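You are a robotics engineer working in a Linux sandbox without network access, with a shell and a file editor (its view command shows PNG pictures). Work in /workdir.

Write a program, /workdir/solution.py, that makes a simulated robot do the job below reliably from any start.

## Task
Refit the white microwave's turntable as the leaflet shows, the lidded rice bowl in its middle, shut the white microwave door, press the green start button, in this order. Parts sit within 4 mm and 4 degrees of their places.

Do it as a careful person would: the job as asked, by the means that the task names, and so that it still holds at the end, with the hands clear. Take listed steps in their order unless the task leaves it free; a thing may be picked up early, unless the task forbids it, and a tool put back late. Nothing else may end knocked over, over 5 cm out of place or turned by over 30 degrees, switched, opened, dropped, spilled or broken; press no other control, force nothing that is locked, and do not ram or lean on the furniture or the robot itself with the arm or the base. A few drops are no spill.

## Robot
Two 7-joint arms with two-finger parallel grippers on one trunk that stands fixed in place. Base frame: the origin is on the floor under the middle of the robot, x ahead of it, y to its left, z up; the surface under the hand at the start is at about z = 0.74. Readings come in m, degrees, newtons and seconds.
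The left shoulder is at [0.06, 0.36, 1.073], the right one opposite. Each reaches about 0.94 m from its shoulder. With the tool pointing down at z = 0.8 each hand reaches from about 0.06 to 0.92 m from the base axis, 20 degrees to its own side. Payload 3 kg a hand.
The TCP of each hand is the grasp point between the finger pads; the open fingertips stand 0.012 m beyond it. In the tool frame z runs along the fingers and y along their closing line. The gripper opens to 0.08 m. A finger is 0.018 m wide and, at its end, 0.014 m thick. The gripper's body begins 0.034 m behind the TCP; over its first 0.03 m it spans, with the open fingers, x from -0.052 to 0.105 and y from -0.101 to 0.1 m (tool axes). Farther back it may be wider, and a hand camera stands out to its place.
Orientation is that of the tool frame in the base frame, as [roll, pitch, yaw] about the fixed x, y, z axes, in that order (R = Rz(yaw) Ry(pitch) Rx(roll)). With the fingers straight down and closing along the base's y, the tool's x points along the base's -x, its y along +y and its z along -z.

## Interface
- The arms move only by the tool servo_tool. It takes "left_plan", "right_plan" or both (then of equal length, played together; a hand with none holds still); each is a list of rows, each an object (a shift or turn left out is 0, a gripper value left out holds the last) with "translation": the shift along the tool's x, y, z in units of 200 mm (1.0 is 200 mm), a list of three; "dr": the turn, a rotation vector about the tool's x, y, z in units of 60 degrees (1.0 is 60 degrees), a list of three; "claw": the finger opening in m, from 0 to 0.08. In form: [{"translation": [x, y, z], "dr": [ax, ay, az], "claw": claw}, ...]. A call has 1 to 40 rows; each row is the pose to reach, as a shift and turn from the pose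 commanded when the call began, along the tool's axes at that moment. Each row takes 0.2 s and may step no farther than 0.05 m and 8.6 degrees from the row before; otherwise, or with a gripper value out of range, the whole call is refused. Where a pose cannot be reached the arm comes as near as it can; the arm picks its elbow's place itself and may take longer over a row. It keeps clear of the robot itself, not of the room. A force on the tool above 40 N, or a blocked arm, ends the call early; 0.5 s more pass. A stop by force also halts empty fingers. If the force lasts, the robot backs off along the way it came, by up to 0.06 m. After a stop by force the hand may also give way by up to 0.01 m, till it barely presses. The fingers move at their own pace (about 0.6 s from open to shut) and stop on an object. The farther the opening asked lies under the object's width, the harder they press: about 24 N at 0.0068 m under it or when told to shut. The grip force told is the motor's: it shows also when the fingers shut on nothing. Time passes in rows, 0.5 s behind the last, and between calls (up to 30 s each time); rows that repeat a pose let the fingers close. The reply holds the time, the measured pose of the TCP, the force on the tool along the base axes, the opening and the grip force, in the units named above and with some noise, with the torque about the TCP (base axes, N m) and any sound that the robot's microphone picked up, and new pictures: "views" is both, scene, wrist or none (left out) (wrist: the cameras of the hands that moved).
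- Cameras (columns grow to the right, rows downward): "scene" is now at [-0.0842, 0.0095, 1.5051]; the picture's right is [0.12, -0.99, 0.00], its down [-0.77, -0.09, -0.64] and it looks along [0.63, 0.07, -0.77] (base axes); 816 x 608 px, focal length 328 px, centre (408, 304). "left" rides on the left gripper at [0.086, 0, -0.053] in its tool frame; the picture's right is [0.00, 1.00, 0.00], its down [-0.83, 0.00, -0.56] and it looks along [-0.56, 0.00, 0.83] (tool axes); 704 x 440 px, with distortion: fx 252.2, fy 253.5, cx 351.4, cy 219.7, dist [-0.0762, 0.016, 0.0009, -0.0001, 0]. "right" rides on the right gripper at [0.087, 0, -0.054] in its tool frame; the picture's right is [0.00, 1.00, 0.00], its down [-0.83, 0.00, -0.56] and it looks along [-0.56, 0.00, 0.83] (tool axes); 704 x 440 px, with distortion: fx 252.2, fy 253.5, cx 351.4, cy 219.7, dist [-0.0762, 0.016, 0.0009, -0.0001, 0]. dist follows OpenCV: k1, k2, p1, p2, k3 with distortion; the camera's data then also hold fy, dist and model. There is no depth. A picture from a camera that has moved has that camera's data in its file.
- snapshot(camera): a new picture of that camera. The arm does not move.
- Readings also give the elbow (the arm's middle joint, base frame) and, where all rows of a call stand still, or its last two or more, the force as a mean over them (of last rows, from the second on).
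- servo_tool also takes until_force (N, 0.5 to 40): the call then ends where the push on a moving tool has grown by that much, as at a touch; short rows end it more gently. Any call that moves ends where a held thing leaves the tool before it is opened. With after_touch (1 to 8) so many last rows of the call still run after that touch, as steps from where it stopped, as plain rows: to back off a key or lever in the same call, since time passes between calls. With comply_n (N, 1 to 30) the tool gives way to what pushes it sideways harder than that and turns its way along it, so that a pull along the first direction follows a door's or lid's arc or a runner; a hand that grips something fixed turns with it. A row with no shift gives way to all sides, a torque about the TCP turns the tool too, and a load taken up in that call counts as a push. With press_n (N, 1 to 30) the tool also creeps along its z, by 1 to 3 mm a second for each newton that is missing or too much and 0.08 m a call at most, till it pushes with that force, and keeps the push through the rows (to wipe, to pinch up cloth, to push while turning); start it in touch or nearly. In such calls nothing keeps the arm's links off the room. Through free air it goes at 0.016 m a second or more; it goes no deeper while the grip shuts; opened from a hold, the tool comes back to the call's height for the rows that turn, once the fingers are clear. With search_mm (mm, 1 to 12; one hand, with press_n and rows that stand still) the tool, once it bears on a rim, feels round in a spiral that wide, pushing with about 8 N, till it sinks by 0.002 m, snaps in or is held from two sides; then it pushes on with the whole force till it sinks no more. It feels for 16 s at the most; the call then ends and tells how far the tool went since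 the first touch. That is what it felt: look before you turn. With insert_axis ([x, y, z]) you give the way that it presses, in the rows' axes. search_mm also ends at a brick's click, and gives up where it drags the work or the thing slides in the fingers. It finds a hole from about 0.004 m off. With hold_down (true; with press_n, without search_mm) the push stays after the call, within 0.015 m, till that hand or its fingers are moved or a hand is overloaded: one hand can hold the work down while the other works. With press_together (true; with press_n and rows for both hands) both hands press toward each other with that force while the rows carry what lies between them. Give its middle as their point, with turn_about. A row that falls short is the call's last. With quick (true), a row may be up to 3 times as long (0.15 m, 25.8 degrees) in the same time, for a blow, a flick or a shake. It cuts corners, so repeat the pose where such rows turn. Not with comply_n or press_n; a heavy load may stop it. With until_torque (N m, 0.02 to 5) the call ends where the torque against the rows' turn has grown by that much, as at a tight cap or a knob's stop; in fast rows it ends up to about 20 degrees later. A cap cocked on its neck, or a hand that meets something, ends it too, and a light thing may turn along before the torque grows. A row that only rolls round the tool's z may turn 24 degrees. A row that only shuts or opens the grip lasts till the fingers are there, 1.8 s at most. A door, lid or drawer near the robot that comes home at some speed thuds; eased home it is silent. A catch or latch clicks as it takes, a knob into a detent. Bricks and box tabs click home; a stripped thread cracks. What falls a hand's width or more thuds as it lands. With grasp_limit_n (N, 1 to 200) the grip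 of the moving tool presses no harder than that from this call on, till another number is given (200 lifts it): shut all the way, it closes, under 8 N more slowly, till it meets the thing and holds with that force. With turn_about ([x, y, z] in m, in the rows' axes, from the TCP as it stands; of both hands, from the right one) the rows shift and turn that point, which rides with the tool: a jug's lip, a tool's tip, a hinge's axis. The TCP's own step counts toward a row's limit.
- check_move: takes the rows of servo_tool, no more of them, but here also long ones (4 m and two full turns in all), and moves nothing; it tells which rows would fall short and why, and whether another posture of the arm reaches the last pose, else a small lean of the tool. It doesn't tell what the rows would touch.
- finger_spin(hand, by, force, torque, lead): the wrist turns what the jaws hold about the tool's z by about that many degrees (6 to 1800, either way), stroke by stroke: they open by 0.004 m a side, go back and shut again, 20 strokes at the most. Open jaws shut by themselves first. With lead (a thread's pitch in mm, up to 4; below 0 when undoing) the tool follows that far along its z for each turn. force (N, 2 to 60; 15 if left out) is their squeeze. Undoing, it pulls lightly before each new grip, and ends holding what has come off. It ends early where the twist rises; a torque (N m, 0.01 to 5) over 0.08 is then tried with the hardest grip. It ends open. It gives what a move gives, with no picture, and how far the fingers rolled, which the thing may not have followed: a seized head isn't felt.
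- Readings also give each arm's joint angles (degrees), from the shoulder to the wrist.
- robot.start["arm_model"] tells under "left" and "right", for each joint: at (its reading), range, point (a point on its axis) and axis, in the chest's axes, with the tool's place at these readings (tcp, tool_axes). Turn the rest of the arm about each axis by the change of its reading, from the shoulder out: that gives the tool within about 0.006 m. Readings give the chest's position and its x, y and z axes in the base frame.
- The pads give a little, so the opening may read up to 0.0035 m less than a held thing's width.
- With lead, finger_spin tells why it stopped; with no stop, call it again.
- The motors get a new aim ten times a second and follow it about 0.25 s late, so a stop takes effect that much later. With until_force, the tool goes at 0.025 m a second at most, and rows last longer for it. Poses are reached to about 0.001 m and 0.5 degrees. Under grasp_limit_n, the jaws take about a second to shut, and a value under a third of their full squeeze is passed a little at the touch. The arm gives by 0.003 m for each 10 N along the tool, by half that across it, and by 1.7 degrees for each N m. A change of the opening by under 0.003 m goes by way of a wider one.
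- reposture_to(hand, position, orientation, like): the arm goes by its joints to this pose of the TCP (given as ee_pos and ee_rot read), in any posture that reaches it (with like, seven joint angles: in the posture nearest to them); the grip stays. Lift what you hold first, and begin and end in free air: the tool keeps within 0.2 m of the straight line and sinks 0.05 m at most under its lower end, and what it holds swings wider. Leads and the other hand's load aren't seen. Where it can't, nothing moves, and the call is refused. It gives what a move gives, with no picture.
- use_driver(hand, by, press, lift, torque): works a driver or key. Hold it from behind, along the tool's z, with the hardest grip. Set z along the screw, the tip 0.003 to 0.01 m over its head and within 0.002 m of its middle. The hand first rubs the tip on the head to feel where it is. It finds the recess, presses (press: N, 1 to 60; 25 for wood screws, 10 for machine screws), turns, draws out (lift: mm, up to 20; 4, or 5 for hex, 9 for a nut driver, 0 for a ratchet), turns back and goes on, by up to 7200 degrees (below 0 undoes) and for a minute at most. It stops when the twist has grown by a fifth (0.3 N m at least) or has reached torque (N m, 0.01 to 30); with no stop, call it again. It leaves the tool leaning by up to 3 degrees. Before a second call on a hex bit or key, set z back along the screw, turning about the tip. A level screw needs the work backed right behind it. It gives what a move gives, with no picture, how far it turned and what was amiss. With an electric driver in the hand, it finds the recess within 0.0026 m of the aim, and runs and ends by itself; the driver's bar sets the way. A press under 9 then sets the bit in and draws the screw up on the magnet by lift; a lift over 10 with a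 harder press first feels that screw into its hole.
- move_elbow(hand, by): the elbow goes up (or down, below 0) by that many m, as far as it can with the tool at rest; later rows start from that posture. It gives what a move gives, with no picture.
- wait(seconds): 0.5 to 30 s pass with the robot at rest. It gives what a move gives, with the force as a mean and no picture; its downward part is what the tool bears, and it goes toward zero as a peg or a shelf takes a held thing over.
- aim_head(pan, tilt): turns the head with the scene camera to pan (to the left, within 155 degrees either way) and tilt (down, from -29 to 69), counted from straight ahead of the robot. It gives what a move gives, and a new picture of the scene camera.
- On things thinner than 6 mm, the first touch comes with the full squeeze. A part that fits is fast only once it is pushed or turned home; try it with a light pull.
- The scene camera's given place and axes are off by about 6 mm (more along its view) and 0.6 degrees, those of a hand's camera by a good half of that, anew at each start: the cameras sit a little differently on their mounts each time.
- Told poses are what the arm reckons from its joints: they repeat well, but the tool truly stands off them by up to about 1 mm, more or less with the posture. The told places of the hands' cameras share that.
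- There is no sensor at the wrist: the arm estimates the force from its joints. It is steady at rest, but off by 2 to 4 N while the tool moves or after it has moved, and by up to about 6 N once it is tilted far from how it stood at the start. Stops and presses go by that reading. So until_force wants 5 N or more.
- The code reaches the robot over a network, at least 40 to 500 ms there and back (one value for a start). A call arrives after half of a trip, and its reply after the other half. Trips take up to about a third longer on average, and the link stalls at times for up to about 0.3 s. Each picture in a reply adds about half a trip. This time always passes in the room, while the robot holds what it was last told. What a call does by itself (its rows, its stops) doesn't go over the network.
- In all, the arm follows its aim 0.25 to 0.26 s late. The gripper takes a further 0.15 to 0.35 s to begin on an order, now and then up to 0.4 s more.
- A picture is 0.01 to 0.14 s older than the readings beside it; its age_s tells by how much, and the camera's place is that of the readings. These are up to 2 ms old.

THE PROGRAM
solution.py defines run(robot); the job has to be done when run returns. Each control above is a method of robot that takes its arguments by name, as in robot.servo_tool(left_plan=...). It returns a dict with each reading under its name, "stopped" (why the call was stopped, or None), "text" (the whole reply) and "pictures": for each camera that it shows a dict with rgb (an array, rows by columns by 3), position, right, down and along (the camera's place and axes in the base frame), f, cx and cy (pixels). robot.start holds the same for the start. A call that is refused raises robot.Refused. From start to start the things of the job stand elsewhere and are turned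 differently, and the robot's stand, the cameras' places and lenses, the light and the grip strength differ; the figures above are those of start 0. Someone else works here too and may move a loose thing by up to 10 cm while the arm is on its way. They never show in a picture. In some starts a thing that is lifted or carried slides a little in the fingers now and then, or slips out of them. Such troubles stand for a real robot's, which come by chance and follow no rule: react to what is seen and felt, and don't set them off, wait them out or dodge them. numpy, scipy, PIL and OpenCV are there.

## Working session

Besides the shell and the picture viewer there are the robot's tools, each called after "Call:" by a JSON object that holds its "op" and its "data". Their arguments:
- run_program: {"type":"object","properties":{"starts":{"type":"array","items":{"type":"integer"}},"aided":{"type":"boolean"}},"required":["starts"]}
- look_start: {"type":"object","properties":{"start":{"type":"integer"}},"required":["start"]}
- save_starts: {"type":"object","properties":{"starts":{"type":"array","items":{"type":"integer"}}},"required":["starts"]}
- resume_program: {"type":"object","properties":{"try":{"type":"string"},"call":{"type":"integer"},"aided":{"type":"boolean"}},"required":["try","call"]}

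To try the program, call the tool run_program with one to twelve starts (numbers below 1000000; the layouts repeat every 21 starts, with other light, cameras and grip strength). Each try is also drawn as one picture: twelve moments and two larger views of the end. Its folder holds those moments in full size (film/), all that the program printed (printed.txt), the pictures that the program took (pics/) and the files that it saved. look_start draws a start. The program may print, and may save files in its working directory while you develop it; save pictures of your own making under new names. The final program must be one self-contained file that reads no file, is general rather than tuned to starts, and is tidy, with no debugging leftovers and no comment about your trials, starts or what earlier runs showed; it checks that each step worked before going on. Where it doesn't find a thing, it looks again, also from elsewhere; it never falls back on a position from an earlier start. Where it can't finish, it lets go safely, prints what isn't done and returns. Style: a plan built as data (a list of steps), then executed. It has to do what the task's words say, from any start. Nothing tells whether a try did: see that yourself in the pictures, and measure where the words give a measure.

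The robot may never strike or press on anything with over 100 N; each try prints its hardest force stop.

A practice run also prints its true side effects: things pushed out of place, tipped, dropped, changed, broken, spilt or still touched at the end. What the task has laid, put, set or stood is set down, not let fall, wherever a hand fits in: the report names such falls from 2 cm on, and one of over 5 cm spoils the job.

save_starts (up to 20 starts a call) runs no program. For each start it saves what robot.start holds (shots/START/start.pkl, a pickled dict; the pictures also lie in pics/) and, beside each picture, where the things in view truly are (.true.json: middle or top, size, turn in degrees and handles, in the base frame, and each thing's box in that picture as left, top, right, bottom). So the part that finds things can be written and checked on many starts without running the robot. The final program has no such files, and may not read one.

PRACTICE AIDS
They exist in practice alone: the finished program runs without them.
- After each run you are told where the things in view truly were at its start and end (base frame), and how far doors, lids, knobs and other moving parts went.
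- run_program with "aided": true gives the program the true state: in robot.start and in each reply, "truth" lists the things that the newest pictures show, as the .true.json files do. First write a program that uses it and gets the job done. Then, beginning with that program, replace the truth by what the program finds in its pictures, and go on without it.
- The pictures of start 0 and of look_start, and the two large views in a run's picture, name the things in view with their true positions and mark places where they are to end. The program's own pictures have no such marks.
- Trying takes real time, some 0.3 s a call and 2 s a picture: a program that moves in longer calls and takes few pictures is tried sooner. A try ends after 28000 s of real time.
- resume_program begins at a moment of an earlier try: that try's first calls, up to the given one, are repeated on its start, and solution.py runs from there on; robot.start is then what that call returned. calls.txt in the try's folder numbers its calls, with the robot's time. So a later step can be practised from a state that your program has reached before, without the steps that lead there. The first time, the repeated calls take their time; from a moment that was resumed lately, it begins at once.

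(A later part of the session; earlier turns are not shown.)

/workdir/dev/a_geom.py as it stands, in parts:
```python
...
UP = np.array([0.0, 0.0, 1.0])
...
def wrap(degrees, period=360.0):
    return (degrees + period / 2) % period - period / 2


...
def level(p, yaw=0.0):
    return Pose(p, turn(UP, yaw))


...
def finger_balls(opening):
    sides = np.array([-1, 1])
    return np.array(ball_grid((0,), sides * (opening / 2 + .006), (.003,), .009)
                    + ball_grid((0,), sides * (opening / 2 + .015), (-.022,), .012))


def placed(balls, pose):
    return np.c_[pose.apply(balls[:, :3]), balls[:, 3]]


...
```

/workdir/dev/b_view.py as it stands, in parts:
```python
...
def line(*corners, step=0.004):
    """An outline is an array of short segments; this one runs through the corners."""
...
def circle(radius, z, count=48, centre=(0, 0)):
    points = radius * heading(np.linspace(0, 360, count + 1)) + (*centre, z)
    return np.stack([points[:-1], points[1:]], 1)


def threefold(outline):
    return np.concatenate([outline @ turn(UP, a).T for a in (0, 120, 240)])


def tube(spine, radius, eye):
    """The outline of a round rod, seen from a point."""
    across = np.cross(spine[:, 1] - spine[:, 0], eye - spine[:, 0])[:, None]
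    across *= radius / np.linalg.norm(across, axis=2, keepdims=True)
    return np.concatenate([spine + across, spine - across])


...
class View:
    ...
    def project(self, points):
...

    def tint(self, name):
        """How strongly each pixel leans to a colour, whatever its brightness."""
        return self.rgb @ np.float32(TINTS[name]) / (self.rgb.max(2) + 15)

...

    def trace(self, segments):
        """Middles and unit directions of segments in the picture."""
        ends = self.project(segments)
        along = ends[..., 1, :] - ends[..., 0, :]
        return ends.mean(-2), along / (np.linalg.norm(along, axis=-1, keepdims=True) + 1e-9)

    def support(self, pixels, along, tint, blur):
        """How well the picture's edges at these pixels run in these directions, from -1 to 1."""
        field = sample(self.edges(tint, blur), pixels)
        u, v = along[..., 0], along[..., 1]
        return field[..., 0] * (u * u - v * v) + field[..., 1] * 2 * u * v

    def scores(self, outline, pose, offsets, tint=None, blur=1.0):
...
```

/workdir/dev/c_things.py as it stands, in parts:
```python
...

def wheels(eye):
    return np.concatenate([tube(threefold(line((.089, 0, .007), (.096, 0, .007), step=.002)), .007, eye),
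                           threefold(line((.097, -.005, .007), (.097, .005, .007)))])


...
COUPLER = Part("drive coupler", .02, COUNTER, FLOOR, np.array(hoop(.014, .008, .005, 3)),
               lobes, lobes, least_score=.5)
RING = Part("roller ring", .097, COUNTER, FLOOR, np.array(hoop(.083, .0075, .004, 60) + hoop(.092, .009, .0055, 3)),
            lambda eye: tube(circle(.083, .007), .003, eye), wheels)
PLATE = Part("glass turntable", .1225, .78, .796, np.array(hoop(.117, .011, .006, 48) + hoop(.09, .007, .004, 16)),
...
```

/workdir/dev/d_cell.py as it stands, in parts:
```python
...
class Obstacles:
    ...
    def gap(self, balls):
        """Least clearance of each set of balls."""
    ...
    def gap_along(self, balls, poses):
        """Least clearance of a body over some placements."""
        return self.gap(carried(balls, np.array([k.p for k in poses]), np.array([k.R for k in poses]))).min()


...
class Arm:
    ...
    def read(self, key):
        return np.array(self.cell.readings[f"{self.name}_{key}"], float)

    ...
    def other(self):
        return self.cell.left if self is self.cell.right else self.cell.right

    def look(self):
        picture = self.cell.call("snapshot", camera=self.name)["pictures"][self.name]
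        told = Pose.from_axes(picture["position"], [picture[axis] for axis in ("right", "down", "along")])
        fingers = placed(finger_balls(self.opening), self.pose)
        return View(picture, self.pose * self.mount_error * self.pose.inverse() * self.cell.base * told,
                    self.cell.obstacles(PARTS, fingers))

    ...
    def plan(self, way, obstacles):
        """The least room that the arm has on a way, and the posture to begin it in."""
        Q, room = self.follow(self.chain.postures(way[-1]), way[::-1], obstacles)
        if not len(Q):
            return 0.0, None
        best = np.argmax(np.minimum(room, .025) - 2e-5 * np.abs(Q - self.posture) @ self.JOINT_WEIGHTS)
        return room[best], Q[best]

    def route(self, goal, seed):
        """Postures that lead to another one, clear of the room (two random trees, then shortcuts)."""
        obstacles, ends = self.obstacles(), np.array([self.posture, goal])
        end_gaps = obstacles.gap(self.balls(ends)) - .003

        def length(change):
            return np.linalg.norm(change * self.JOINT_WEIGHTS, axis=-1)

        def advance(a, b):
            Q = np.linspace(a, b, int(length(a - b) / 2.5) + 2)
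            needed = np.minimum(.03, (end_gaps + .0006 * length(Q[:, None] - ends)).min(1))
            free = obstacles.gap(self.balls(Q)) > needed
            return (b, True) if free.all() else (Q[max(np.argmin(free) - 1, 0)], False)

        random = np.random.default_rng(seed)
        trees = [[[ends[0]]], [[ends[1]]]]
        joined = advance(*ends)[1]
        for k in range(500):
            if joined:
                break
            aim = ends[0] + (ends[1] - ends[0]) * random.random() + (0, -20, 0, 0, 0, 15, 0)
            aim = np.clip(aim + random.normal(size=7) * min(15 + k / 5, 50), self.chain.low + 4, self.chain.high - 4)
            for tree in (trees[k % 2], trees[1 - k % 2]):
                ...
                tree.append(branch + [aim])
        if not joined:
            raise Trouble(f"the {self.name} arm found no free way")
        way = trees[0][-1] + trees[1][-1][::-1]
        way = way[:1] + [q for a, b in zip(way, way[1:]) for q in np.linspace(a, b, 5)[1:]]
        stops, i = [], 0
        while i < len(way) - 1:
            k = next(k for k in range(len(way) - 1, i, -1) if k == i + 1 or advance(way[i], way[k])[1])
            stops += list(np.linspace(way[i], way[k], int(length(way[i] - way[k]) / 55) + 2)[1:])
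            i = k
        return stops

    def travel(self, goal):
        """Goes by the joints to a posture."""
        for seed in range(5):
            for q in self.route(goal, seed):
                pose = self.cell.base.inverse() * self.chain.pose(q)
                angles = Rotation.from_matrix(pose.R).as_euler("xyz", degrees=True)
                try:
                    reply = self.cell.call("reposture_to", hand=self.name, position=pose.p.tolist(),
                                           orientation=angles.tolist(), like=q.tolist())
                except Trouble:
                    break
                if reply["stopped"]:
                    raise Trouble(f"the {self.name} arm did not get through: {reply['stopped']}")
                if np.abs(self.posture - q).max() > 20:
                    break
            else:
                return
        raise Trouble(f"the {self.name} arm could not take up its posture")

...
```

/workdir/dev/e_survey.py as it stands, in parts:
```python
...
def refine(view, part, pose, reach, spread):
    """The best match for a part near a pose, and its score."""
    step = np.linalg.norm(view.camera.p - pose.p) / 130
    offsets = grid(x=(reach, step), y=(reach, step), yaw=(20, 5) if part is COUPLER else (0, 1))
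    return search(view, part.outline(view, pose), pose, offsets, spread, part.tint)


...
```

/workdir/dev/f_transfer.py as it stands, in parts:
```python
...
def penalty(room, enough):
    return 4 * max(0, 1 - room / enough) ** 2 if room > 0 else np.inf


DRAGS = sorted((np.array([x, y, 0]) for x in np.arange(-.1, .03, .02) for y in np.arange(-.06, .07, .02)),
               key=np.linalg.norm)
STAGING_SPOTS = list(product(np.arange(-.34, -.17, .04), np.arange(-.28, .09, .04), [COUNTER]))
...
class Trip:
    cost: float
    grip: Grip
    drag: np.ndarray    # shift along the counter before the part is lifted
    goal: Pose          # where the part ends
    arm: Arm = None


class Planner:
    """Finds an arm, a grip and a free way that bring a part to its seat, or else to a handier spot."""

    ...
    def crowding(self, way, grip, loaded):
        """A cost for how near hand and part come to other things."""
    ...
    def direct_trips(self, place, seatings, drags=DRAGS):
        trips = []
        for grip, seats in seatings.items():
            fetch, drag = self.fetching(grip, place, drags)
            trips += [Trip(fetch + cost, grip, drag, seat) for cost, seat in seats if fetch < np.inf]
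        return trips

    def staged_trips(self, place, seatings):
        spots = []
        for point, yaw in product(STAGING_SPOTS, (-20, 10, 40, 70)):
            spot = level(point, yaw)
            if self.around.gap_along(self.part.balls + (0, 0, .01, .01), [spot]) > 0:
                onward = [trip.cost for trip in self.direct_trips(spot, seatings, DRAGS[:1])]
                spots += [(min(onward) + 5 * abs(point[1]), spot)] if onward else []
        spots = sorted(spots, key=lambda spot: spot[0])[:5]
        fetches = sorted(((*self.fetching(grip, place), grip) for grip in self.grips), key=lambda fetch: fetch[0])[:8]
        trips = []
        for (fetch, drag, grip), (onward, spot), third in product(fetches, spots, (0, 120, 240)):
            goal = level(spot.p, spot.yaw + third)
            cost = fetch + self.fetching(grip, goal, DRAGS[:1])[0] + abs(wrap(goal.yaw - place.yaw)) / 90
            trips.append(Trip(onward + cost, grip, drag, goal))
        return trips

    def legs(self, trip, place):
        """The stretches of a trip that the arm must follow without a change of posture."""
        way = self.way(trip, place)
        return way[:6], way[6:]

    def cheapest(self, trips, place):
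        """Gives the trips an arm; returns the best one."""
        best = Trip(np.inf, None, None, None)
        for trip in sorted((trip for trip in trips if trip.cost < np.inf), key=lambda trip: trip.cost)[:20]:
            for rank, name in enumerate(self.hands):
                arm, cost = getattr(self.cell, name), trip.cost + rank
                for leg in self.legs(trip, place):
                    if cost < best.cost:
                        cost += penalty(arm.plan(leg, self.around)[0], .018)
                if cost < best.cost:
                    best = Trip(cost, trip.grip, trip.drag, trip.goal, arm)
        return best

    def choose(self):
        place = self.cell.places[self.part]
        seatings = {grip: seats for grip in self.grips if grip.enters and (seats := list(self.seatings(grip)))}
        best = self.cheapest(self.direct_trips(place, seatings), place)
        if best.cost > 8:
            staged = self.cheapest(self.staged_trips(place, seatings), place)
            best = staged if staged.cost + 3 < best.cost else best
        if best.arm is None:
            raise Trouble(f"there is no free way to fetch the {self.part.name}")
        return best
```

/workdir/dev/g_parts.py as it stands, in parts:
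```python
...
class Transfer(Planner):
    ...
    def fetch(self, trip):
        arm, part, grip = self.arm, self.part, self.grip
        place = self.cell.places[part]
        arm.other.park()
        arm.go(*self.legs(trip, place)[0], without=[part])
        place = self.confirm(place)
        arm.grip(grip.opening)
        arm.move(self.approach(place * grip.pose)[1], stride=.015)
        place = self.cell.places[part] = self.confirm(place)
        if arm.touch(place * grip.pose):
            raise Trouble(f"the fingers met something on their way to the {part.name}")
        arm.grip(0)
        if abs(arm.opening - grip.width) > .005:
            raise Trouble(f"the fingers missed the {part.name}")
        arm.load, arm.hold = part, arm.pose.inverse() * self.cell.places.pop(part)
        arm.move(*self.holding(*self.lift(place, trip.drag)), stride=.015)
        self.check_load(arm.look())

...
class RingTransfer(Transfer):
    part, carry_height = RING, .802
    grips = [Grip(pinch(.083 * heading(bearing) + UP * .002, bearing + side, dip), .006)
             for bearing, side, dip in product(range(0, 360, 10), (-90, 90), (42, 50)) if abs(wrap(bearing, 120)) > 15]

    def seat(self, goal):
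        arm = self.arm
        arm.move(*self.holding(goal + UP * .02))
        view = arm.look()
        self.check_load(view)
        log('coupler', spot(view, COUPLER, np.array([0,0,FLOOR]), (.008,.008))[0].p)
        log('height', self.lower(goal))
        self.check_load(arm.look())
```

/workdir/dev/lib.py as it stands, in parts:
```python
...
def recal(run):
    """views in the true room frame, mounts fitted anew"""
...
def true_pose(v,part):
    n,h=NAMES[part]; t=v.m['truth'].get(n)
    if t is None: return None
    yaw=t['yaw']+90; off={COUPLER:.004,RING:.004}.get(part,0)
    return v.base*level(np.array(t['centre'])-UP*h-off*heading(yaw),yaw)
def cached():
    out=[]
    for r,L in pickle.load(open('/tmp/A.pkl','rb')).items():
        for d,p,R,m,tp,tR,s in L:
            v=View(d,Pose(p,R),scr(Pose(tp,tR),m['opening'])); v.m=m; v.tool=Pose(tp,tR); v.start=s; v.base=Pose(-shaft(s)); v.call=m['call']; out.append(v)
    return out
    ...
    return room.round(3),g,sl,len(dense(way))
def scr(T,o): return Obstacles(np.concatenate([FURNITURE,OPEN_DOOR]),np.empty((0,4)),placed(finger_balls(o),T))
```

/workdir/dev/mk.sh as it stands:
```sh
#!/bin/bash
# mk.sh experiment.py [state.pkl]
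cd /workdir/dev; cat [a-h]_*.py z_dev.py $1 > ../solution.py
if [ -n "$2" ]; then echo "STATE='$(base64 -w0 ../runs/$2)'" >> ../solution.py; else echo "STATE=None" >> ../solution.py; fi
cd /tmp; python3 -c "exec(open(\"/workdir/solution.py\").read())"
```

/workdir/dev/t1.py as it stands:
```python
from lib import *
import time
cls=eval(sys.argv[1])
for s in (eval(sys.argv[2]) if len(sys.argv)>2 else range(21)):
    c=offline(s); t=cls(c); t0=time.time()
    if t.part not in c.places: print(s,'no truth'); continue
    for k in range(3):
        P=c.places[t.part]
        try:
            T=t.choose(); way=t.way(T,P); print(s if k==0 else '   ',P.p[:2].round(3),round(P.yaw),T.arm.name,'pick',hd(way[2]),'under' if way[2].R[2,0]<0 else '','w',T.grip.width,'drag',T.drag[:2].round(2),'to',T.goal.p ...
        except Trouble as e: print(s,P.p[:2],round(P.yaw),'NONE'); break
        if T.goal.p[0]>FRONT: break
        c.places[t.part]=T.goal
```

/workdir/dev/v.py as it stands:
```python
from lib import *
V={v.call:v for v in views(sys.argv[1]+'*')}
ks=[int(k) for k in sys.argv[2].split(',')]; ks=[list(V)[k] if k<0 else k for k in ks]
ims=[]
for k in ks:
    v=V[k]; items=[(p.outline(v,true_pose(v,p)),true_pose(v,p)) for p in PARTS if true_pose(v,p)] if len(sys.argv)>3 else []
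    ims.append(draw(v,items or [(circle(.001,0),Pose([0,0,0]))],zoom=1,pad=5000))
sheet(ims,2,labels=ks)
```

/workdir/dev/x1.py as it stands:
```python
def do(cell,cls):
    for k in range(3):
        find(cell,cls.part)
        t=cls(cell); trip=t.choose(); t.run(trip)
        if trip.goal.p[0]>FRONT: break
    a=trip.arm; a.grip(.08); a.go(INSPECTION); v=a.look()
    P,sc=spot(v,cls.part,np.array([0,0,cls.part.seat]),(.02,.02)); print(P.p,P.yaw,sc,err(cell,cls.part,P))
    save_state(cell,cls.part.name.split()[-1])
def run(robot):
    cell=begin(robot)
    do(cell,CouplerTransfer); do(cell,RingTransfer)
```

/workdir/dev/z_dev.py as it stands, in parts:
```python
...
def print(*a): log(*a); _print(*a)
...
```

View /tmp/a.png

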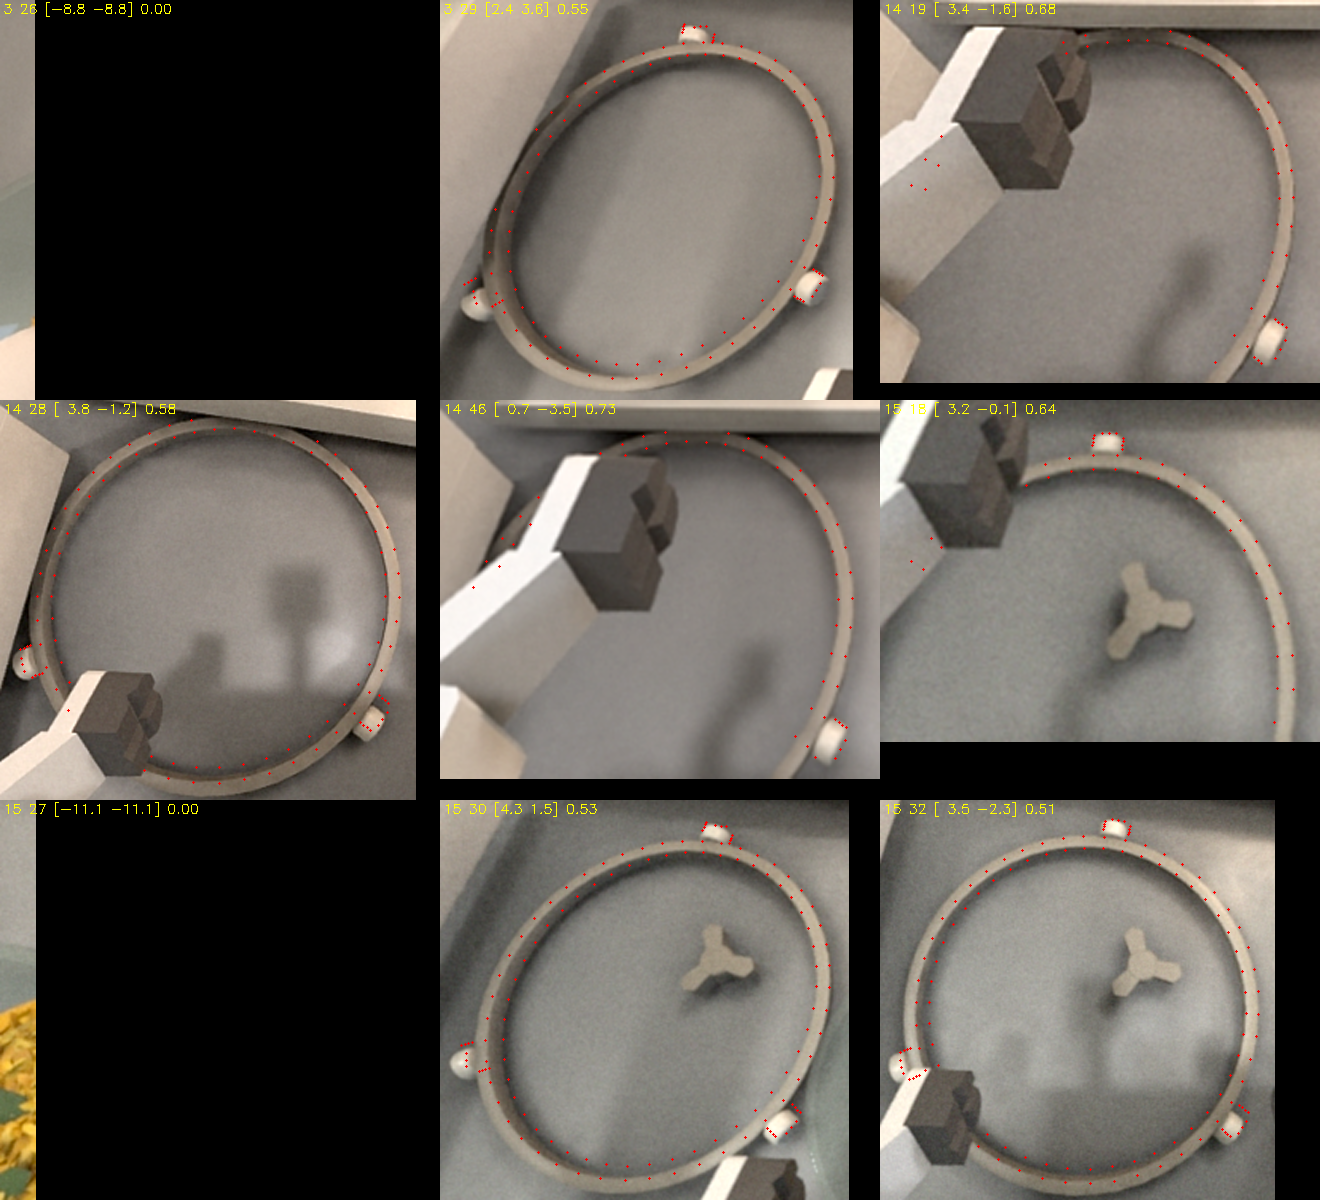

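```bash
cd /workdir/dev; python3 - <<'E'
s=open('b_view.py').read()
a=s.index('    def tint(self'); b=s.index('    def trace')
s=s[:a]+'''    def channel(self, tint):
        """The picture as brightness, or as how strongly each pixel leans to a colour."""
        if tint in HUES:
            return np.clip(self.rgb @ np.float32(HUES[tint]) / (self.rgb.max(2) + 15), 0, .6)
        return np.sqrt(self.rgb + 8)

    def edges(self, tint, blur):
        """Per pixel: the edge's strength (0 to 1) as a vector at twice its angle, and the gradient."""
        if (tint, blur) not in self.fields:
            image = cv2.GaussianBlur(self.channel(tint), (0, 0), blur)
            gx, gy = (np.atleast_3d(cv2.Scharr(image, -1, i, 1 - i)) / 32 for i in (1, 0))
            doubled = np.dstack([(gy * gy - gx * gx).sum(2), (-2 * gx * gy).sum(2)])
            size = np.sqrt(np.linalg.norm(doubled, axis=2, keepdims=True)) + 1e-6
            doubled /= size * (size + (.03 / blur if tint in HUES else 2 * np.median(size)))
            self.fields[tint, blur] = np.dstack([doubled, gx.sum(2), gy.sum(2)])
        return self.fields[tint, blur]

'''+s[b:]
s=s.replace("TINTS =","HUES =")
s=s.replace('''        """How well the picture's edges at these pixels run in these directions, from -1 to 1."""''','''        """How well the picture's edges run in these directions, from -1 to 1; a tint must be on their left."""''')
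s=s.replace('''        return field[..., 0] * (u * u - v * v) + field[..., 1] * 2 * u * v
''','''        match = field[..., 0] * (u * u - v * v) + field[..., 1] * 2 * u * v
        return match * np.where(field[..., 2] * v > field[..., 3] * u, 1, WRONG) if tint else match
''')
s+='WRONG=0\n'
open('b_view.py','w').write(s)
s=open('c_things.py').read()
a=s.index('def wheels'); b=s.index('def hub')
s=s[:a]+'''def band(eye):
    return np.concatenate([circle(.086, .0095), circle(.08, .0095)[:, ::-1]])


def wheels(eye):
    return tube(threefold(line((.089, 0, .007), (.096, 0, .007), step=.002)), .007, eye)


'''+s[b:]
s=s.replace("lambda eye: tube(circle(.083, .007), .003, eye), wheels)",'band, wheels, "bright")').replace("lobes, lobes, least",'lobes, lobes, "bright", least')
open('c_things.py','w').write(s)
s=open('b_view.py').read()
s=s.replace("return np.concatenate([spine + across, spine - across])","return np.concatenate([spine + across, (spine - across)[:, ::-1]])")
open('b_view.py','w').write(s)
s=open('d_cell.py').read()
s=s.replace("fingers = placed(finger_balls(self.opening), self.pose)","fingers = placed(finger_balls(self.opening) + (0, 0, 0, .003), self.pose)")
open('d_cell.py','w').write(s)
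s=open('lib.py').read()
s=s.replace("placed(finger_balls(o),T)","placed(finger_balls(o)+(0,0,0,.003),T)")
open('lib.py','w').write(s)
E
cat > t2.py <<'E'
from lib import *
import lib
W=cached()+recal('017*')+recal('018*')
def ev(part,V):
    A=[]
    for v in V:
        T=true_pose(v,part); P,sc=refine(v,part,T,.01,(.003,.003,0,0,0,2)); A.append(np.r_[(P.p-T.p)[:2]*1e3,sc,wrap(P.yaw-T.yaw,120)])
    A=np.array(A); return np.median(A,0).round(2),np.percentile(np.abs(A),[10,90,100],axis=0).round(2).tolist(),A[-2:].round(2).tolist()
def sel(part):
    V=[v for v in W if true_pose(v,part) and np.linalg.norm(true_pose(v,part).p-v.camera.p)<.45 and v.m['hand']=='right']
    return [v for v in V if (np.abs(v.project(true_pose(v,part).p)-(352,220))<(320,190)).all() and v.screens.gap(np.pad(np.linspace(true_pose(v,part).p+UP*.01,v.camera.p,60),((0,0),(0,1))))>(0 if part is COUPLER else -1)]
V=sel(RING); print(len(V))
for w,a,b,z in [(0,.08,.086,.0095),(.3,.08,.086,.0095),(-.5,.08,.086,.0095),(0,.08,.0865,.0095),(0,.0795,.0865,.0095),(0,.0805,.0865,.0095),(0,.08,.086,.0085),(0,.08,.086,.0105)]:
    lib.WRONG=w; RING.body=lambda eye: np.concatenate([circle(b,z), circle(a,z)[:, ::-1]]); print(w,a,b,z,*ev(RING,V))
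V=sel(COUPLER); print(len(V))
for w in (1,.5,.3,0):
    lib.WRONG=w; print(w,*ev(COUPLER,V))
E
python3 t2.py
```

```text
31
0 0.08 0.086 0.0095 [-0.46 -0.73  0.58  0.22] [[0.16, 0.2, 0.46, 0.04], [1.6, 2.17, 0.69, 0.58], [2.92, 3.14, 0.74, 0.77]] [[-1.64, -0.82, 0.48, -0.23], [-1.29, -0.13, 0.46, -0.26]]
0.3 0.08 0.086 0.0095 [-0.38 -0.68  0.58  0.25] [[0.13, 0.21, 0.47, 0.09], [1.42, 2.33, 0.7, 0.58], [2.92, 3.71, 0.74, 1.63]] [[0.55, -3.71, 0.49, 1.63], [-1.29, -0.13, 0.45, -0.26]]
-0.5 0.08 0.086 0.0095 [-0.45 -0.74  0.58  0.1 ] [[0.2, 0.19, 0.46, 0.04], [1.62, 2.07, 0.69, 0.58], [2.92, 2.61, 0.74, 0.77]] [[-1.62, -0.9, 0.48, -0.21], [-1.29, -0.12, 0.46, -0.25]]
0 0.08 0.0865 0.0095 [-0.55 -0.5   0.6   0.2 ] [[0.15, 0.34, 0.49, 0.04], [1.6, 1.84, 0.7, 0.51], [2.75, 2.0, 0.72, 0.69]] [[-1.29, -1.23, 0.51, -0.06], [-0.89, 0.13, 0.46, -0.51]]
0 0.0795 0.0865 0.0095 [-0.49 -0.67  0.58  0.13] [[0.33, 0.33, 0.45, 0.05], [1.32, 2.28, 0.65, 0.5], [2.47, 2.8, 0.7, 0.66]] [[-1.13, -1.85, 0.47, 0.38], [-0.67, 1.16, 0.38, 0.66]]
0 0.0805 0.0865 0.0095 [-0.58 -0.29  0.62  0.11] [[0.5, 0.17, 0.54, 0.06], [1.46, 1.64, 0.73, 0.44], [2.16, 2.41, 0.75, 0.48]] [[-0.89, -0.8, 0.56, -0.08], [-0.75, -0.19, 0.52, -0.31]]
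0 0.08 0.086 0.0085 [-0.57 -0.36  0.57  0.06] [[0.34, 0.19, 0.45, 0.04], [1.89, 1.73, 0.66, 0.67], [3.41, 2.65, 0.74, 0.85]] [[-1.89, -1.45, 0.43, 0.15], [-1.46, -0.17, 0.43, -0.26]]
0 0.08 0.086 0.0105 [-1.02 -1.11  0.59  0.26] [[0.08, 0.22, 0.52, 0.13], [1.6, 2.26, 0.72, 0.75], [2.11, 3.01, 0.74, 1.69]] [[-1.46, -0.97, 0.57, -0.13], [-1.15, 0.13, 0.52, -0.46]]
34
1 [-0.54  0.35  0.69 -0.  ] [[0.31, 0.1, 0.52, 0.06], [1.55, 1.74, 0.79, 1.09], [8.32, 8.0, 0.83, 4.89]] [[-0.39, -0.3, 0.65, -0.47], [-8.32, 6.94, 0.49, 4.89]]
0.5 [-0.45  0.2   0.68 -0.  ] [[0.14, 0.07, 0.43, 0.05], [1.53, 1.09, 0.79, 1.05], [1.62, 1.87, 0.83, 3.38]] [[-0.43, -0.25, 0.65, -0.28], [-0.36, -0.04, 0.36, -0.37]]
0.3 [-0.41  0.2   0.68 -0.  ] [[0.16, 0.05, 0.39, 0.05], [1.56, 1.74, 0.79, 1.18], [10.75, 10.16, 0.83, 4.5]] [[-0.44, -0.25, 0.65, -0.24], [-0.38, 0.02, 0.32, -0.38]]
0 [-0.5   0.35  0.68 -0.03] [[0.18, 0.07, 0.34, 0.05], [1.56, 1.46, 0.79, 1.4], [11.82, 2.72, 0.83, 18.73]] [[-0.44, -0.24, 0.65, -0.23], [-0.65, -0.81, 0.28, -3.97]]
```

```bash
cd /workdir/dev; sed -i 's/1, WRONG)/1, .35)/; /^WRONG=0/d' b_view.py
sed -i 's/circle(.086, .0095), circle(.08, .0095)/circle(.0865, .0095), circle(.0808, .0095)/; s/hoop(.083, /hoop(.0835, /' c_things.py; sed -i 's/pinch(.083 \*/pinch(.0835 */' g_parts.py
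sed -i 's/    do(cell,CouplerTransfer); do(cell,RingTransfer)/    if not STATE: do(cell,CouplerTransfer)\n    do(cell,RingTransfer)/' x1.py; ./mk.sh x1.py 018_start1/state_coupler.pkl; sed -n '54,57p' ../runs/018_start1/calls.txt | cut -c1-100
```

```text
54 107.8 s servo_tool
55 108.0 s snapshot
56 109.6 s servo_tool
57 111.4 s servo_tool
```

Call:
{"op": "resume_program", "data": {"try": "018_start1", "call": 55, "aided": true}}

```text
start 1: the program crashed; ended at 157 s after 29 calls; force stops 0; side effects: vo ring is still touched; picture: runs/019_start1/film.png
truly, at the start (base frame, m): roller ring middle [0.495, 0.232, 0.747], turned -84.0 degrees; small glass turntable middle [0.638, -0.291, 0.784], turned -93.0 degrees; bowl of lemon rice middle [0.442, 0.026, 0.767], turned -90.0 degrees; splatter lid middle [0.544, -0.112, 0.758], turned -93.0 degrees; drive coupler middle [0.533, 0.124, 0.746], turned -86.0 degrees; white microwave door middle [0.402, 0.315, 0.89], turned to 90.0 degrees (shut 0.0, open 90.0); green start button middle [0.566, -0.085, 0.812], slid to -0.0 (shut 0.0, open 0.003); turntable leaflet middle [0.766, 0.098, 1.153], turned -93.0 degrees; white microwave time dial middle [0.559, -0.063, 0.89], turned to 0.0 degrees (shut 0.0, open 300.0); red stop button middle [0.566, -0.041, 0.812], slid to -0.0 (shut 0.0, open 0.003); drying stand middle [0.638, -0.291, 0.76], turned -93.0 degrees
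truly, at the end (base frame, m): roller ring middle [0.436, 0.14, 1.126], turned -61.0 degrees; small glass turntable middle [0.638, -0.291, 0.784], turned -93.0 degrees; bowl of lemon rice middle [0.406, -0.033, 0.767], turned -85.0 degrees; splatter lid middle [0.544, -0.112, 0.758], turned -93.0 degrees; drive coupler middle [0.729, 0.157, 0.789], turned 149.0 degrees; white microwave door middle [0.402, 0.315, 0.89], turned to 90.0 degrees (shut 0.0, open 90.0); green start button middle [0.566, -0.085, 0.812], slid to -0.0 (shut 0.0, open 0.003); white microwave time dial middle [0.559, -0.063, 0.89], turned to 0.0 degrees (shut 0.0, open 300.0); turntable leaflet middle [0.766, 0.098, 1.153], turned -93.0 degrees; red stop button middle [0.566, -0.041, 0.812], slid to -0.0 (shut 0.0, open 0.003)
truly, parts that move: white microwave door turns from 0 (shut) to 90 (open) degrees: 90 at the start, 90 to 90 on the way, 90 at the end; green start button slides from 0 (shut) to 3 (open) mm: -0 at the start, -0 to -0 on the way, -0 at the end; white microwave time dial turns from 0 (shut) to 300 (open) degrees: 0 at the start, 0 to 0 on the way, 0 at the end; red stop button slides from 0 (shut) to 3 (open) mm: -0 at the start, -0 to -0 on the way, -0 at the end
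Traceback (most recent call last):
  File "solution.py", line 1167, in run
    do(cell,RingTransfer)
    ~~^^^^^^^^^^^^^^^^^^^
  File "solution.py", line 1159, in do
    t=cls(cell); trip=t.choose(); t.run(trip)
                                  ~~~~~^^^^^^
  File "solution.py", line 986, in run
    self.arm.go(*self.holding(*self.descent(trip.goal)), without=PARTS[:PARTS.index(self.part)])
    ~~~~~~~~~~~^^^^^^^^^^^^^^^^^^^^^^^^^^^^^^^^^^^^^^^^^^^^^^^^^^^^^^^^^^^^^^^^^^^^^^^^^^^^^^^^^
  File "solution.py", line 702, in go
    self.travel(posture)
    ~~~~~~~~~~~^^^^^^^^^
  File "solution.py", line 669, in travel
    raise Trouble(f"the {self.name} arm could not take up its posture")
<run_path>.Trouble: the right arm could not take up its posture
```

```bash
cd /workdir/runs/019_start1; tail -20 log.txt | cut -c1-250
```

```text
  #65 r repo t130 [-0.3547 -0.1052  0.9586] h10 d82 F [ 0.1 -0.7  0.4] o0.0799 g0 q [99, 4, -45, 135, -4, 37, -32] off 5 
  #66 r repo t132 [-0.3519 -0.0137  0.9084] h102 d63 F [-2.   1.1  0. ] o0.0799 g0 q [90, 21, -34, 124, 63, 33, 9] off 0 
  #67 r repo t135 [-0.3283  0.03    0.8179] h76 d42 F [-0.8 -1.6  2.8] o0.0799 g0 q [87, 39, -29, 114, 132, 29, 50] off 2 
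  #68 r serv t136 [-0.3294  0.0691  0.7985] h77 d42 F [-2.1 -1.5  2.4] o0.0799 g0 q [86, 46, -26, 105, 132, 26, 53]  
confirm [ 0.0002 -0.0015  0.    ] 0.58 ERR [-0.9 -1.4 -0.1] 0 true [-0.241  0.071  0.74 ] yaw 6 tilt 0
  #70 r serv t139 [-0.3295  0.0691  0.7986] h77 d42 F [-1.8 -1.2  2. ] o0.0205 g0 q [86, 46, -26, 105, 132, 27, 53]  
  #71 r serv t140 [-0.3249  0.0833  0.7683] h76 d42 F [-0.2  0.8  3. ] o0.0205 g0 q [86, 52, -26, 100, 134, 27, 54]  
confirm [0.0006 0.0016 0.    ] 0.46 ERR [-0.3  0.3 -0.1] 0 true [-0.241  0.071  0.74 ] yaw 6 tilt 0
  #73 r serv t143 [-0.3239  0.0876  0.7571] h77 d42 F [-0.2  0.1  1.8] o0.0205 g0 q [85, 54, -26, 98, 135, 27, 53]  
  #74 r serv t144 [-0.3239  0.0877  0.757 ] h77 d42 F [-0.4  0.2  2. ] o0.0054 g21 q [85, 54, -26, 98, 135, 27, 53]  
  #75 r serv t147 [-0.324   0.0474  0.8189] h77 d42 F [-0.6 -0.4 -1.2] o0.0054 g21 q [86, 41, -28, 110, 130, 28, 52]  
load [-0.0003  0.0025  0.0004] tilt 0.5 0.53 ERR [-0.9  0.5  0.1] -1 true [-0.241  0.033  0.802] yaw 8 tilt 0
  #77 r serv t150 [-0.3243  0.0074  0.8385] h77 d42 F [-1.   0.6  1.1] o0.0054 g21 q [86, 34, -29, 118, 130, 29, 49]  
  #78 r repo t152 [-0.3001 -0.0121  0.8911] h74 d43 F [ 0.9  1.7 -0.6] o0.0054 g21 q [83, 26, -28, 120, 119, 23, 10] off 3 
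  #79 r repo t155 [-0.2694 -0.0856  1.0719] h67 d33 F [-2.1  0.   0.7] o0.0054 g21 q [76, -2, -25, 130, 106, 14, -63] off 1 
  #80 REFUSED reposture_to was refused: it found no way there; nothing moved
  #81 REFUSED reposture_to was refused: it found no way there; nothing moved
  #82 REFUSED reposture_to was refused: it found no way there; nothing moved
  #83 REFUSED reposture_to was refused: it found no way there; nothing moved
  #84 REFUSED reposture_to was refused: it found no way there; nothing moved
```

```bash
cd /workdir/dev; python3 - <<'E'
s=open('f_transfer.py').read()
a=s.index('    def staged_trips'); b=s.index('        fetches = sorted')
s=s[:a]+'''    def handy_spots(self, seatings):
        """Free spots on the counter from which the part can go straight to its seat, with the cost of that."""
        spots = [level(point, yaw) for point, yaw in product(STAGING_SPOTS, (-40, -20, 0, 20))]
        onward = [(self.direct_trips(spot, seatings, DRAGS[:1]), spot) for spot in spots
                  if self.around.gap_along(self.part.balls + (0, 0, .01, .01), [spot]) > 0]
        onward = sorted((entry for entry in onward if entry[0]), key=lambda entry: entry[0][0].cost)
        spots = [(self.cheapest(trips[:4], spot).cost, spot) for trips, spot in onward[:16]]
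        return sorted(spots, key=lambda entry: entry[0])[:5]

    def staged_trips(self, place, spots):
'''+s[b:]
s=s.replace('''if fetch < np.inf]
        return trips''','''if fetch < np.inf]
        return sorted(trips)''').replace('''            trips.append(Trip(onward + cost, grip, drag, goal))
        return trips''','''            trips.append(Trip(onward + cost, grip, drag, goal))
        return sorted(trips)''')
s=s.replace('''    arm: Arm = None
''','''    arm: Arm = None

    def __lt__(self, other):
        return self.cost < other.cost
''')
a=s.index('    def legs'); b=s.index('    def choose')
s=s[:a]+'''    def cheapest(self, trips, place):
        """Gives the trips an arm; returns the best one."""
        best = Trip(np.inf, None, None, None)
        for trip, (rank, name) in product(trips[:20], enumerate(self.hands)):
            if trip.cost + rank < best.cost:
                arm, way = getattr(self.cell, name), self.way(trip, place)
                if self.crowding(way[5:7], trip.grip, True) < np.inf:
                    cost = trip.cost + rank + penalty(arm.plan(way, self.around)[0], .018)
                    best = min(best, Trip(cost, trip.grip, trip.drag, trip.goal, arm))
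        return best

'''+s[b:]
s=s.replace("self.staged_trips(place, seatings)","self.staged_trips(place, self.handy_spots(seatings))")
open('f_transfer.py','w').write(s)
s=open('g_parts.py').read()
s=s.replace("self.legs(trip, place)[0]","self.way(trip, place)")
open('g_parts.py','w').write(s)
s=open('d_cell.py').read()
s=s.replace("def route(self, goal, seed):","def route(self, goal, stride):").replace("default_rng(seed)","default_rng(stride)").replace("/ 55) + 2","/ stride) + 2")
s=s.replace('''        for seed in range(5):
            for q in self.route(goal, seed):''','''        for stride in (55, 35, 70, 22, 45, 28):
            for q in self.route(goal, stride):''')
open('d_cell.py','w').write(s)
E
sed -i "s/for l in t.legs(T,P)/for l in [way]/" t1.py
export OMP_NUM_THREADS=1; python3 t1.py CouplerTransfer 'range(11)' > /tmp/o1 2>&1 & python3 t1.py CouplerTransfer 'range(11,21)' > /tmp/o2 2>&1; wait; cat /tmp/o1 /tmp/o2 | sed 's/drag \[0. 0.\]//'; ./mk.sh x1.py 018_start1/state_coupler.pkl
```

```text
0 [-0.222  0.015] -3 right pick h57 d58  w 0.0337  to [-0.34 -0.28] 0 h60 d58 cost 8.6 [0.022] gap 16.5 5.4 14s
    [-0.34 -0.28] 0 right pick h0 d40  w 0.0337  to [0. 0.] -20 h-20 d40 cost 7.4 [0.004] gap 28.8 5.7 15s
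1 [-0.202 -0.036] 4 right pick h4 d70  w 0.0086  to [-0.34 -0.28] 20 h20 d70 cost 9.2 [0.053] gap 13.5 4.5 11s
    [-0.34 -0.28] 20 right pick h20 d40  w 0.0337  to [0. 0.] -20 h-20 d40 cost 7.8 [0.003] gap 22.5 5.7 13s
2 [-0.226  0.077] -8 right pick h52 d44  w 0.0337  to [-0.34 -0.28] 0 h60 d44 cost 6.6 [0.034] gap 10.0 5.7 13s
    [-0.34 -0.28] 0 right pick h0 d40  w 0.0337  to [0. 0.] -10 h-10 d40 cost 5.5 [0.005] gap 28.8 5.7 15s
3 [-0.172 -0.082] -2 right pick h-14 d70  w 0.0086  to [-0.34 -0.04] -20 h-32 d70 cost 8.4 [0.031] gap 8.8 4.5 12s
    [-0.34 -0.04] -20 right pick h-20 d40  w 0.0337  to [0. 0.] 0 h0 d40 cost 3.8 [0.006] gap 20.1 5.7 12s
4 [-0.183 -0.111] 17 right pick h-31 d83 under w 0.0337  to [-0.34 -0.04] 0 h-48 d83 cost 13.1 [0.032] gap 3.4 6.0 13s
    [-0.34 -0.04] 0 right pick h0 d40  w 0.0337  to [0. 0.] 0 h0 d40 cost 3.8 [0.006] gap 19.3 5.7 13s
5 [-0.343 -0.271] -17 right pick h-17 d40  w 0.0337  to [-0.34 -0.08] -20 h-20 d40 cost 4.0 [0.034] gap 26.7 5.7 14s
    [-0.34 -0.08] -20 right pick h-20 d40  w 0.0337  to [0. 0.] 0 h0 d40 cost 4.0 [0.005] gap 22.5 5.7 15s
6 [-0.16  -0.005] -28 right pick h-28 d58  w 0.0337  to [-0.34 -0.04] -20 h-20 d58 cost 11.2 [0.056] gap 13.4 1.1 13s
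    [-0.34 -0.04] -20 right pick h-20 d40  w 0.0337  to [0. 0.] 0 h0 d40 cost 4.3 [0.004] gap 22.5 5.7 14s
7 [-0.145  -0.0406] 8 NONE
8 [-0.1634 -0.1428] -53 NONE
9 [-0.241   0.0667] 5 NONE
10 [-0.216  0.08 ] 12 right pick h72 d70 under w 0.0086  to [-0.34 -0.28] 0 h60 d70 cost 9.7 [0.05] gap 8.4 4.5 9s
    [-0.34 -0.28] 0 right pick h0 d40  w 0.0337  to [0. 0.] -20 h-20 d40 cost 7.4 [0.004] gap 28.8 5.7 10s
11 [-0.187 -0.086] 19 right pick h-11 d83  w 0.03  to [-0.34 -0.04] 0 h-30 d83 cost 10.3 [0.061] gap 5.0 6.0 11s
    [-0.34 -0.04] 0 right pick h0 d40  w 0.0337  to [0. 0.] 0 h0 d40 cost 4.3 [0.004] gap 19.3 5.7 12s
12 [-0.1759 -0.0433] -10 NONE
13 [-0.183 -0.088] -21 right pick h-9 d83  w 0.0337  to [-0.18  0.04] 20 h32 d83 cost 17.0 [0.048] gap 6.9 6.0 12s
    [-0.18  0.04] 20 right pick h20 d40  w 0.0337  to [0. 0.] 10 h10 d40 cost 7.4 [0.005] gap 5.7 5.7 13s
14 [-0.359 -0.027] 180 right pick h-0 d58  w 0.0337  to [-0.34 -0.04] 120 h-60 d58 cost 6.4 [0.064] gap 13.4 5.4 14s
    [-0.34 -0.04] 120 right pick h-0 d40  w 0.0337  to [0. 0.] 120 h-0 d40 cost 4.7 [0.004] gap 19.3 5.7 15s
15 [-0.2286 -0.0028] 26 NONE
16 [-0.222  0.082] 36 right pick h96 d83 under w 0.0086  to [-0.34 -0.04] -120 h-60 d83 cost 9.4 [0.037] gap 10.4 6.0 12s
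    [-0.34 -0.04] -120 right pick h-0 d40  w 0.0337  to [0. 0.] -120 h0 d40 cost 4.6 [0.004] gap 19.3 5.7 13s
17 [-0.293  0.035] 1 right pick h91 d58  w 0.03  to [-0.34 -0.04] -120 h-30 d58 cost 6.8 [0.029] gap 13.5 5.4 19s
    [-0.34 -0.04] -120 right pick h-0 d40  w 0.0337  to [0. 0.] -120 h0 d40 cost 4.6 [0.004] gap 19.3 5.7 20s
18 [-0.147 -0.1  ] 17 right pick h-31 d83 under w 0.0086 drag [-0.02 -0.02] to [-0.34 -0.04] 0 h-48 d83 cost 13.2 [0.028] gap 4.3 3.0 11s
    [-0.34 -0.04] 0 right pick h0 d40  w 0.0337  to [0. 0.] 0 h0 d40 cost 3.8 [0.006] gap 19.3 5.7 11s
19 [-0.193 -0.098] 33 right pick h-15 d83  w 0.0337  to [-0.34 -0.04] 0 h-48 d83 cost 12.3 [0.048] gap 4.4 6.0 11s
    [-0.34 -0.04] 0 right pick h0 d40  w 0.0337  to [0. 0.] 0 h0 d40 cost 3.8 [0.006] gap 19.3 5.7 11s
20 [-0.179  -0.1587] -4 NONE
```

Call:
{"op": "resume_program", "data": {"try": "018_start1", "call": 55, "aided": true}}

```text
start 1: the program ran to its end; ended at 165 s after 30 calls; force stops 0; side effects: none; picture: runs/020_start1/film.png
truly, at the start (base frame, m): roller ring middle [0.495, 0.232, 0.747], turned -84.0 degrees; small glass turntable middle [0.638, -0.291, 0.784], turned -93.0 degrees; bowl of lemon rice middle [0.442, 0.026, 0.767], turned -90.0 degrees; splatter lid middle [0.544, -0.112, 0.758], turned -93.0 degrees; drive coupler middle [0.533, 0.124, 0.746], turned -86.0 degrees; white microwave door middle [0.402, 0.315, 0.89], turned to 90.0 degrees (shut 0.0, open 90.0); green start button middle [0.566, -0.085, 0.812], slid to -0.0 (shut 0.0, open 0.003); turntable leaflet middle [0.766, 0.098, 1.153], turned -93.0 degrees; white microwave time dial middle [0.559, -0.063, 0.89], turned to 0.0 degrees (shut 0.0, open 300.0); red stop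 button middle [0.566, -0.041, 0.812], slid to -0.0 (shut 0.0, open 0.003); drying stand middle [0.638, -0.291, 0.76], turned -93.0 degrees
truly, at the end (base frame, m): roller ring middle [0.738, 0.156, 0.789], turned -140.0 degrees; bowl of lemon rice middle [0.406, -0.033, 0.767], turned -85.0 degrees; splatter lid middle [0.544, -0.112, 0.758], turned -93.0 degrees; drive coupler middle [0.729, 0.157, 0.789], turned 149.0 degrees; white microwave door middle [0.402, 0.315, 0.89], turned to 90.0 degrees (shut 0.0, open 90.0); turntable leaflet middle [0.766, 0.098, 1.153], turned -93.0 degrees
truly, parts that move: white microwave door turns from 0 (shut) to 90 (open) degrees: 90 at the start, 90 to 90 on the way, 90 at the end; green start button slides from 0 (shut) to 3 (open) mm: -0 at the start, -0 to -0 on the way, -0 at the end; white microwave time dial turns from 0 (shut) to 300 (open) degrees: 0 at the start, 0 to 0 on the way, 0 at the end; red stop button slides from 0 (shut) to 3 (open) mm: -0 at the start, -0 to -0 on the way, -0 at the end
[0.0031 0.0003 0.782 ] -49.43125268759268 0.5029385135586684 ERR [-0.2  0.3 -0.1] 0 true [ 0.003 -0.     0.782] yaw -50 tilt 0
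```

```bash
cd /workdir/runs/020_start1; tail -26 log.txt | cut -c1-170; cd ../../dev; python3 v.py 020 -3,-1 t
```

```text
  #63 r serv t128 [-0.3299 -0.1699  0.9997] h-0 d50 F [-0.7 -1.   1.1] o0.0799 g0 q [96, -14, -45, 146, -74, 41, -72]  
  #64 r repo t129 [-0.2548 -0.0702  0.9709] h7 d35 F [-3.7 -1.7  2.2] o0.0799 g0 q [79, 14, -29, 126, -91, 30, -54] off 3 
  #65 r repo t131 [-0.2387 -0.0155  0.7985] h17 d42 F [-2.2 -1.4  2.8] o0.0799 g0 q [66, 41, -18, 107, -108, 18, -37] off 1 
  #66 r serv t132 [-0.2398 -0.0158  0.7992] h17 d42 F [-1.5 -0.3  1.8] o0.0799 g0 q [66, 41, -18, 107, -108, 18, -38]  
confirm [ 0.001  -0.0002  0.    ] 0.58 ERR [-0.4 -0.6 -0.1] -0 true [-0.241  0.071  0.74 ] yaw 6 tilt 0
  #68 r serv t135 [-0.2398 -0.0158  0.7991] h17 d42 F [-1.9 -0.4  1.6] o0.0205 g0 q [66, 41, -18, 107, -108, 18, -38]  
  #69 r serv t136 [-0.2251 -0.011   0.7669] h16 d42 F [-3.  -1.9  3.8] o0.0205 g0 q [64, 47, -17, 102, -108, 18, -36]  
confirm [0.0006 0.0004 0.    ] 0.61 ERR [ 0.1 -0.2 -0.1] 0 true [-0.241  0.071  0.74 ] yaw 6 tilt 0
  #71 r serv t138 [-0.2203 -0.0101  0.7576] h17 d42 F [-2.5 -0.9  3.3] o0.0205 g0 q [64, 49, -16, 100, -110, 18, -35]  
  #72 r serv t140 [-0.2203 -0.0101  0.7575] h17 d42 F [-1.9 -0.8  3.4] o0.0054 g21 q [64, 49, -16, 100, -110, 18, -35]  
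  #73 r serv t143 [-0.2205 -0.05    0.8193] h17 d42 F [-0.5  0.1  1.2] o0.0054 g20 q [64, 37, -19, 110, -113, 16, -35]  
load [-0.0031 -0.0007  0.0009] tilt 0.2 0.67 ERR [0.4 0.4 0.6] -0 true [-0.245  0.03   0.802] yaw 8 tilt 0
  #75 r serv t148 [-0.3303 -0.0629  0.8181] h-42 d42 F [-0.8 -1.6  1.5] o0.0054 g21 q [76, 37, -12, 110, -45, 61, -40]  
  #76 r serv t151 [-0.0554 -0.0634  0.8196] h-42 d42 F [-0.6  0.3  3.3] o0.0054 g21 q [54, 62, -14, 66, -43, 61, -66]  
load [-0.0005  0.0006 -0.0001] tilt 0.5 0.44 ERR [ 0.4 -0.1  1.5] -0 true [-0.001 -0.     0.801] yaw -50 tilt 1
coupler [-0.0006  0.0019  0.782 ]
  #78 r serv t153 [-0.0558 -0.063   0.8122] h-42 d41 F [-1.4  0.   1.1] o0.0054 g22 q [54, 63, -14, 65, -43, 60, -66]  
  #79 r serv t156 [-0.0546 -0.0623  0.7981] h-42 d42 F [-3.2 -1.8  6. ] o0.0054 g21 q [54, 65, -14, 64, -43, 60, -65]  
height -0.0005753245618513869
load [ 0.0004 -0.0003 -0.0003] tilt 1.0 0.44 ERR [ 0.7 -0.2 -2.9] -0 true [0.    0.001 0.784] yaw -50 tilt 2
  #81 r serv t158 [-0.0523 -0.0588  0.7999] h-41 d42 F [6.2 7.5 4.7] o0.0173 g0 q [54, 65, -14, 63, -43, 60, -65]  
  #82 r serv t160 [-0.0686 -0.0499  0.8374] h-42 d42 F [-2.1 -0.8  2.3] o0.0203 g0 q [56, 60, -13, 67, -42, 62, -66]  
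  #83 r serv t162 [-0.0685 -0.05    0.8374] h-42 d42 F [-2.7 -0.9  3.1] o0.0799 g0 q [56, 60, -13, 67, -42, 62, -66]  
  #84 r serv t164 [-0.13   -0.0006  0.8616] h0 d20 F [-2.5 -0.9  4. ] o0.0799 g0 q [77, 51, -33, 94, -90, 33, -38]  
[0.0031 0.0003 0.782 ] -49.43125268759268 0.5029385135586684 ERR [-0.2  0.3 -0.1] 0 true [ 0.003 -0.     0.782] yaw -50 tilt 0
STATE ring call 85 t 164.3
```

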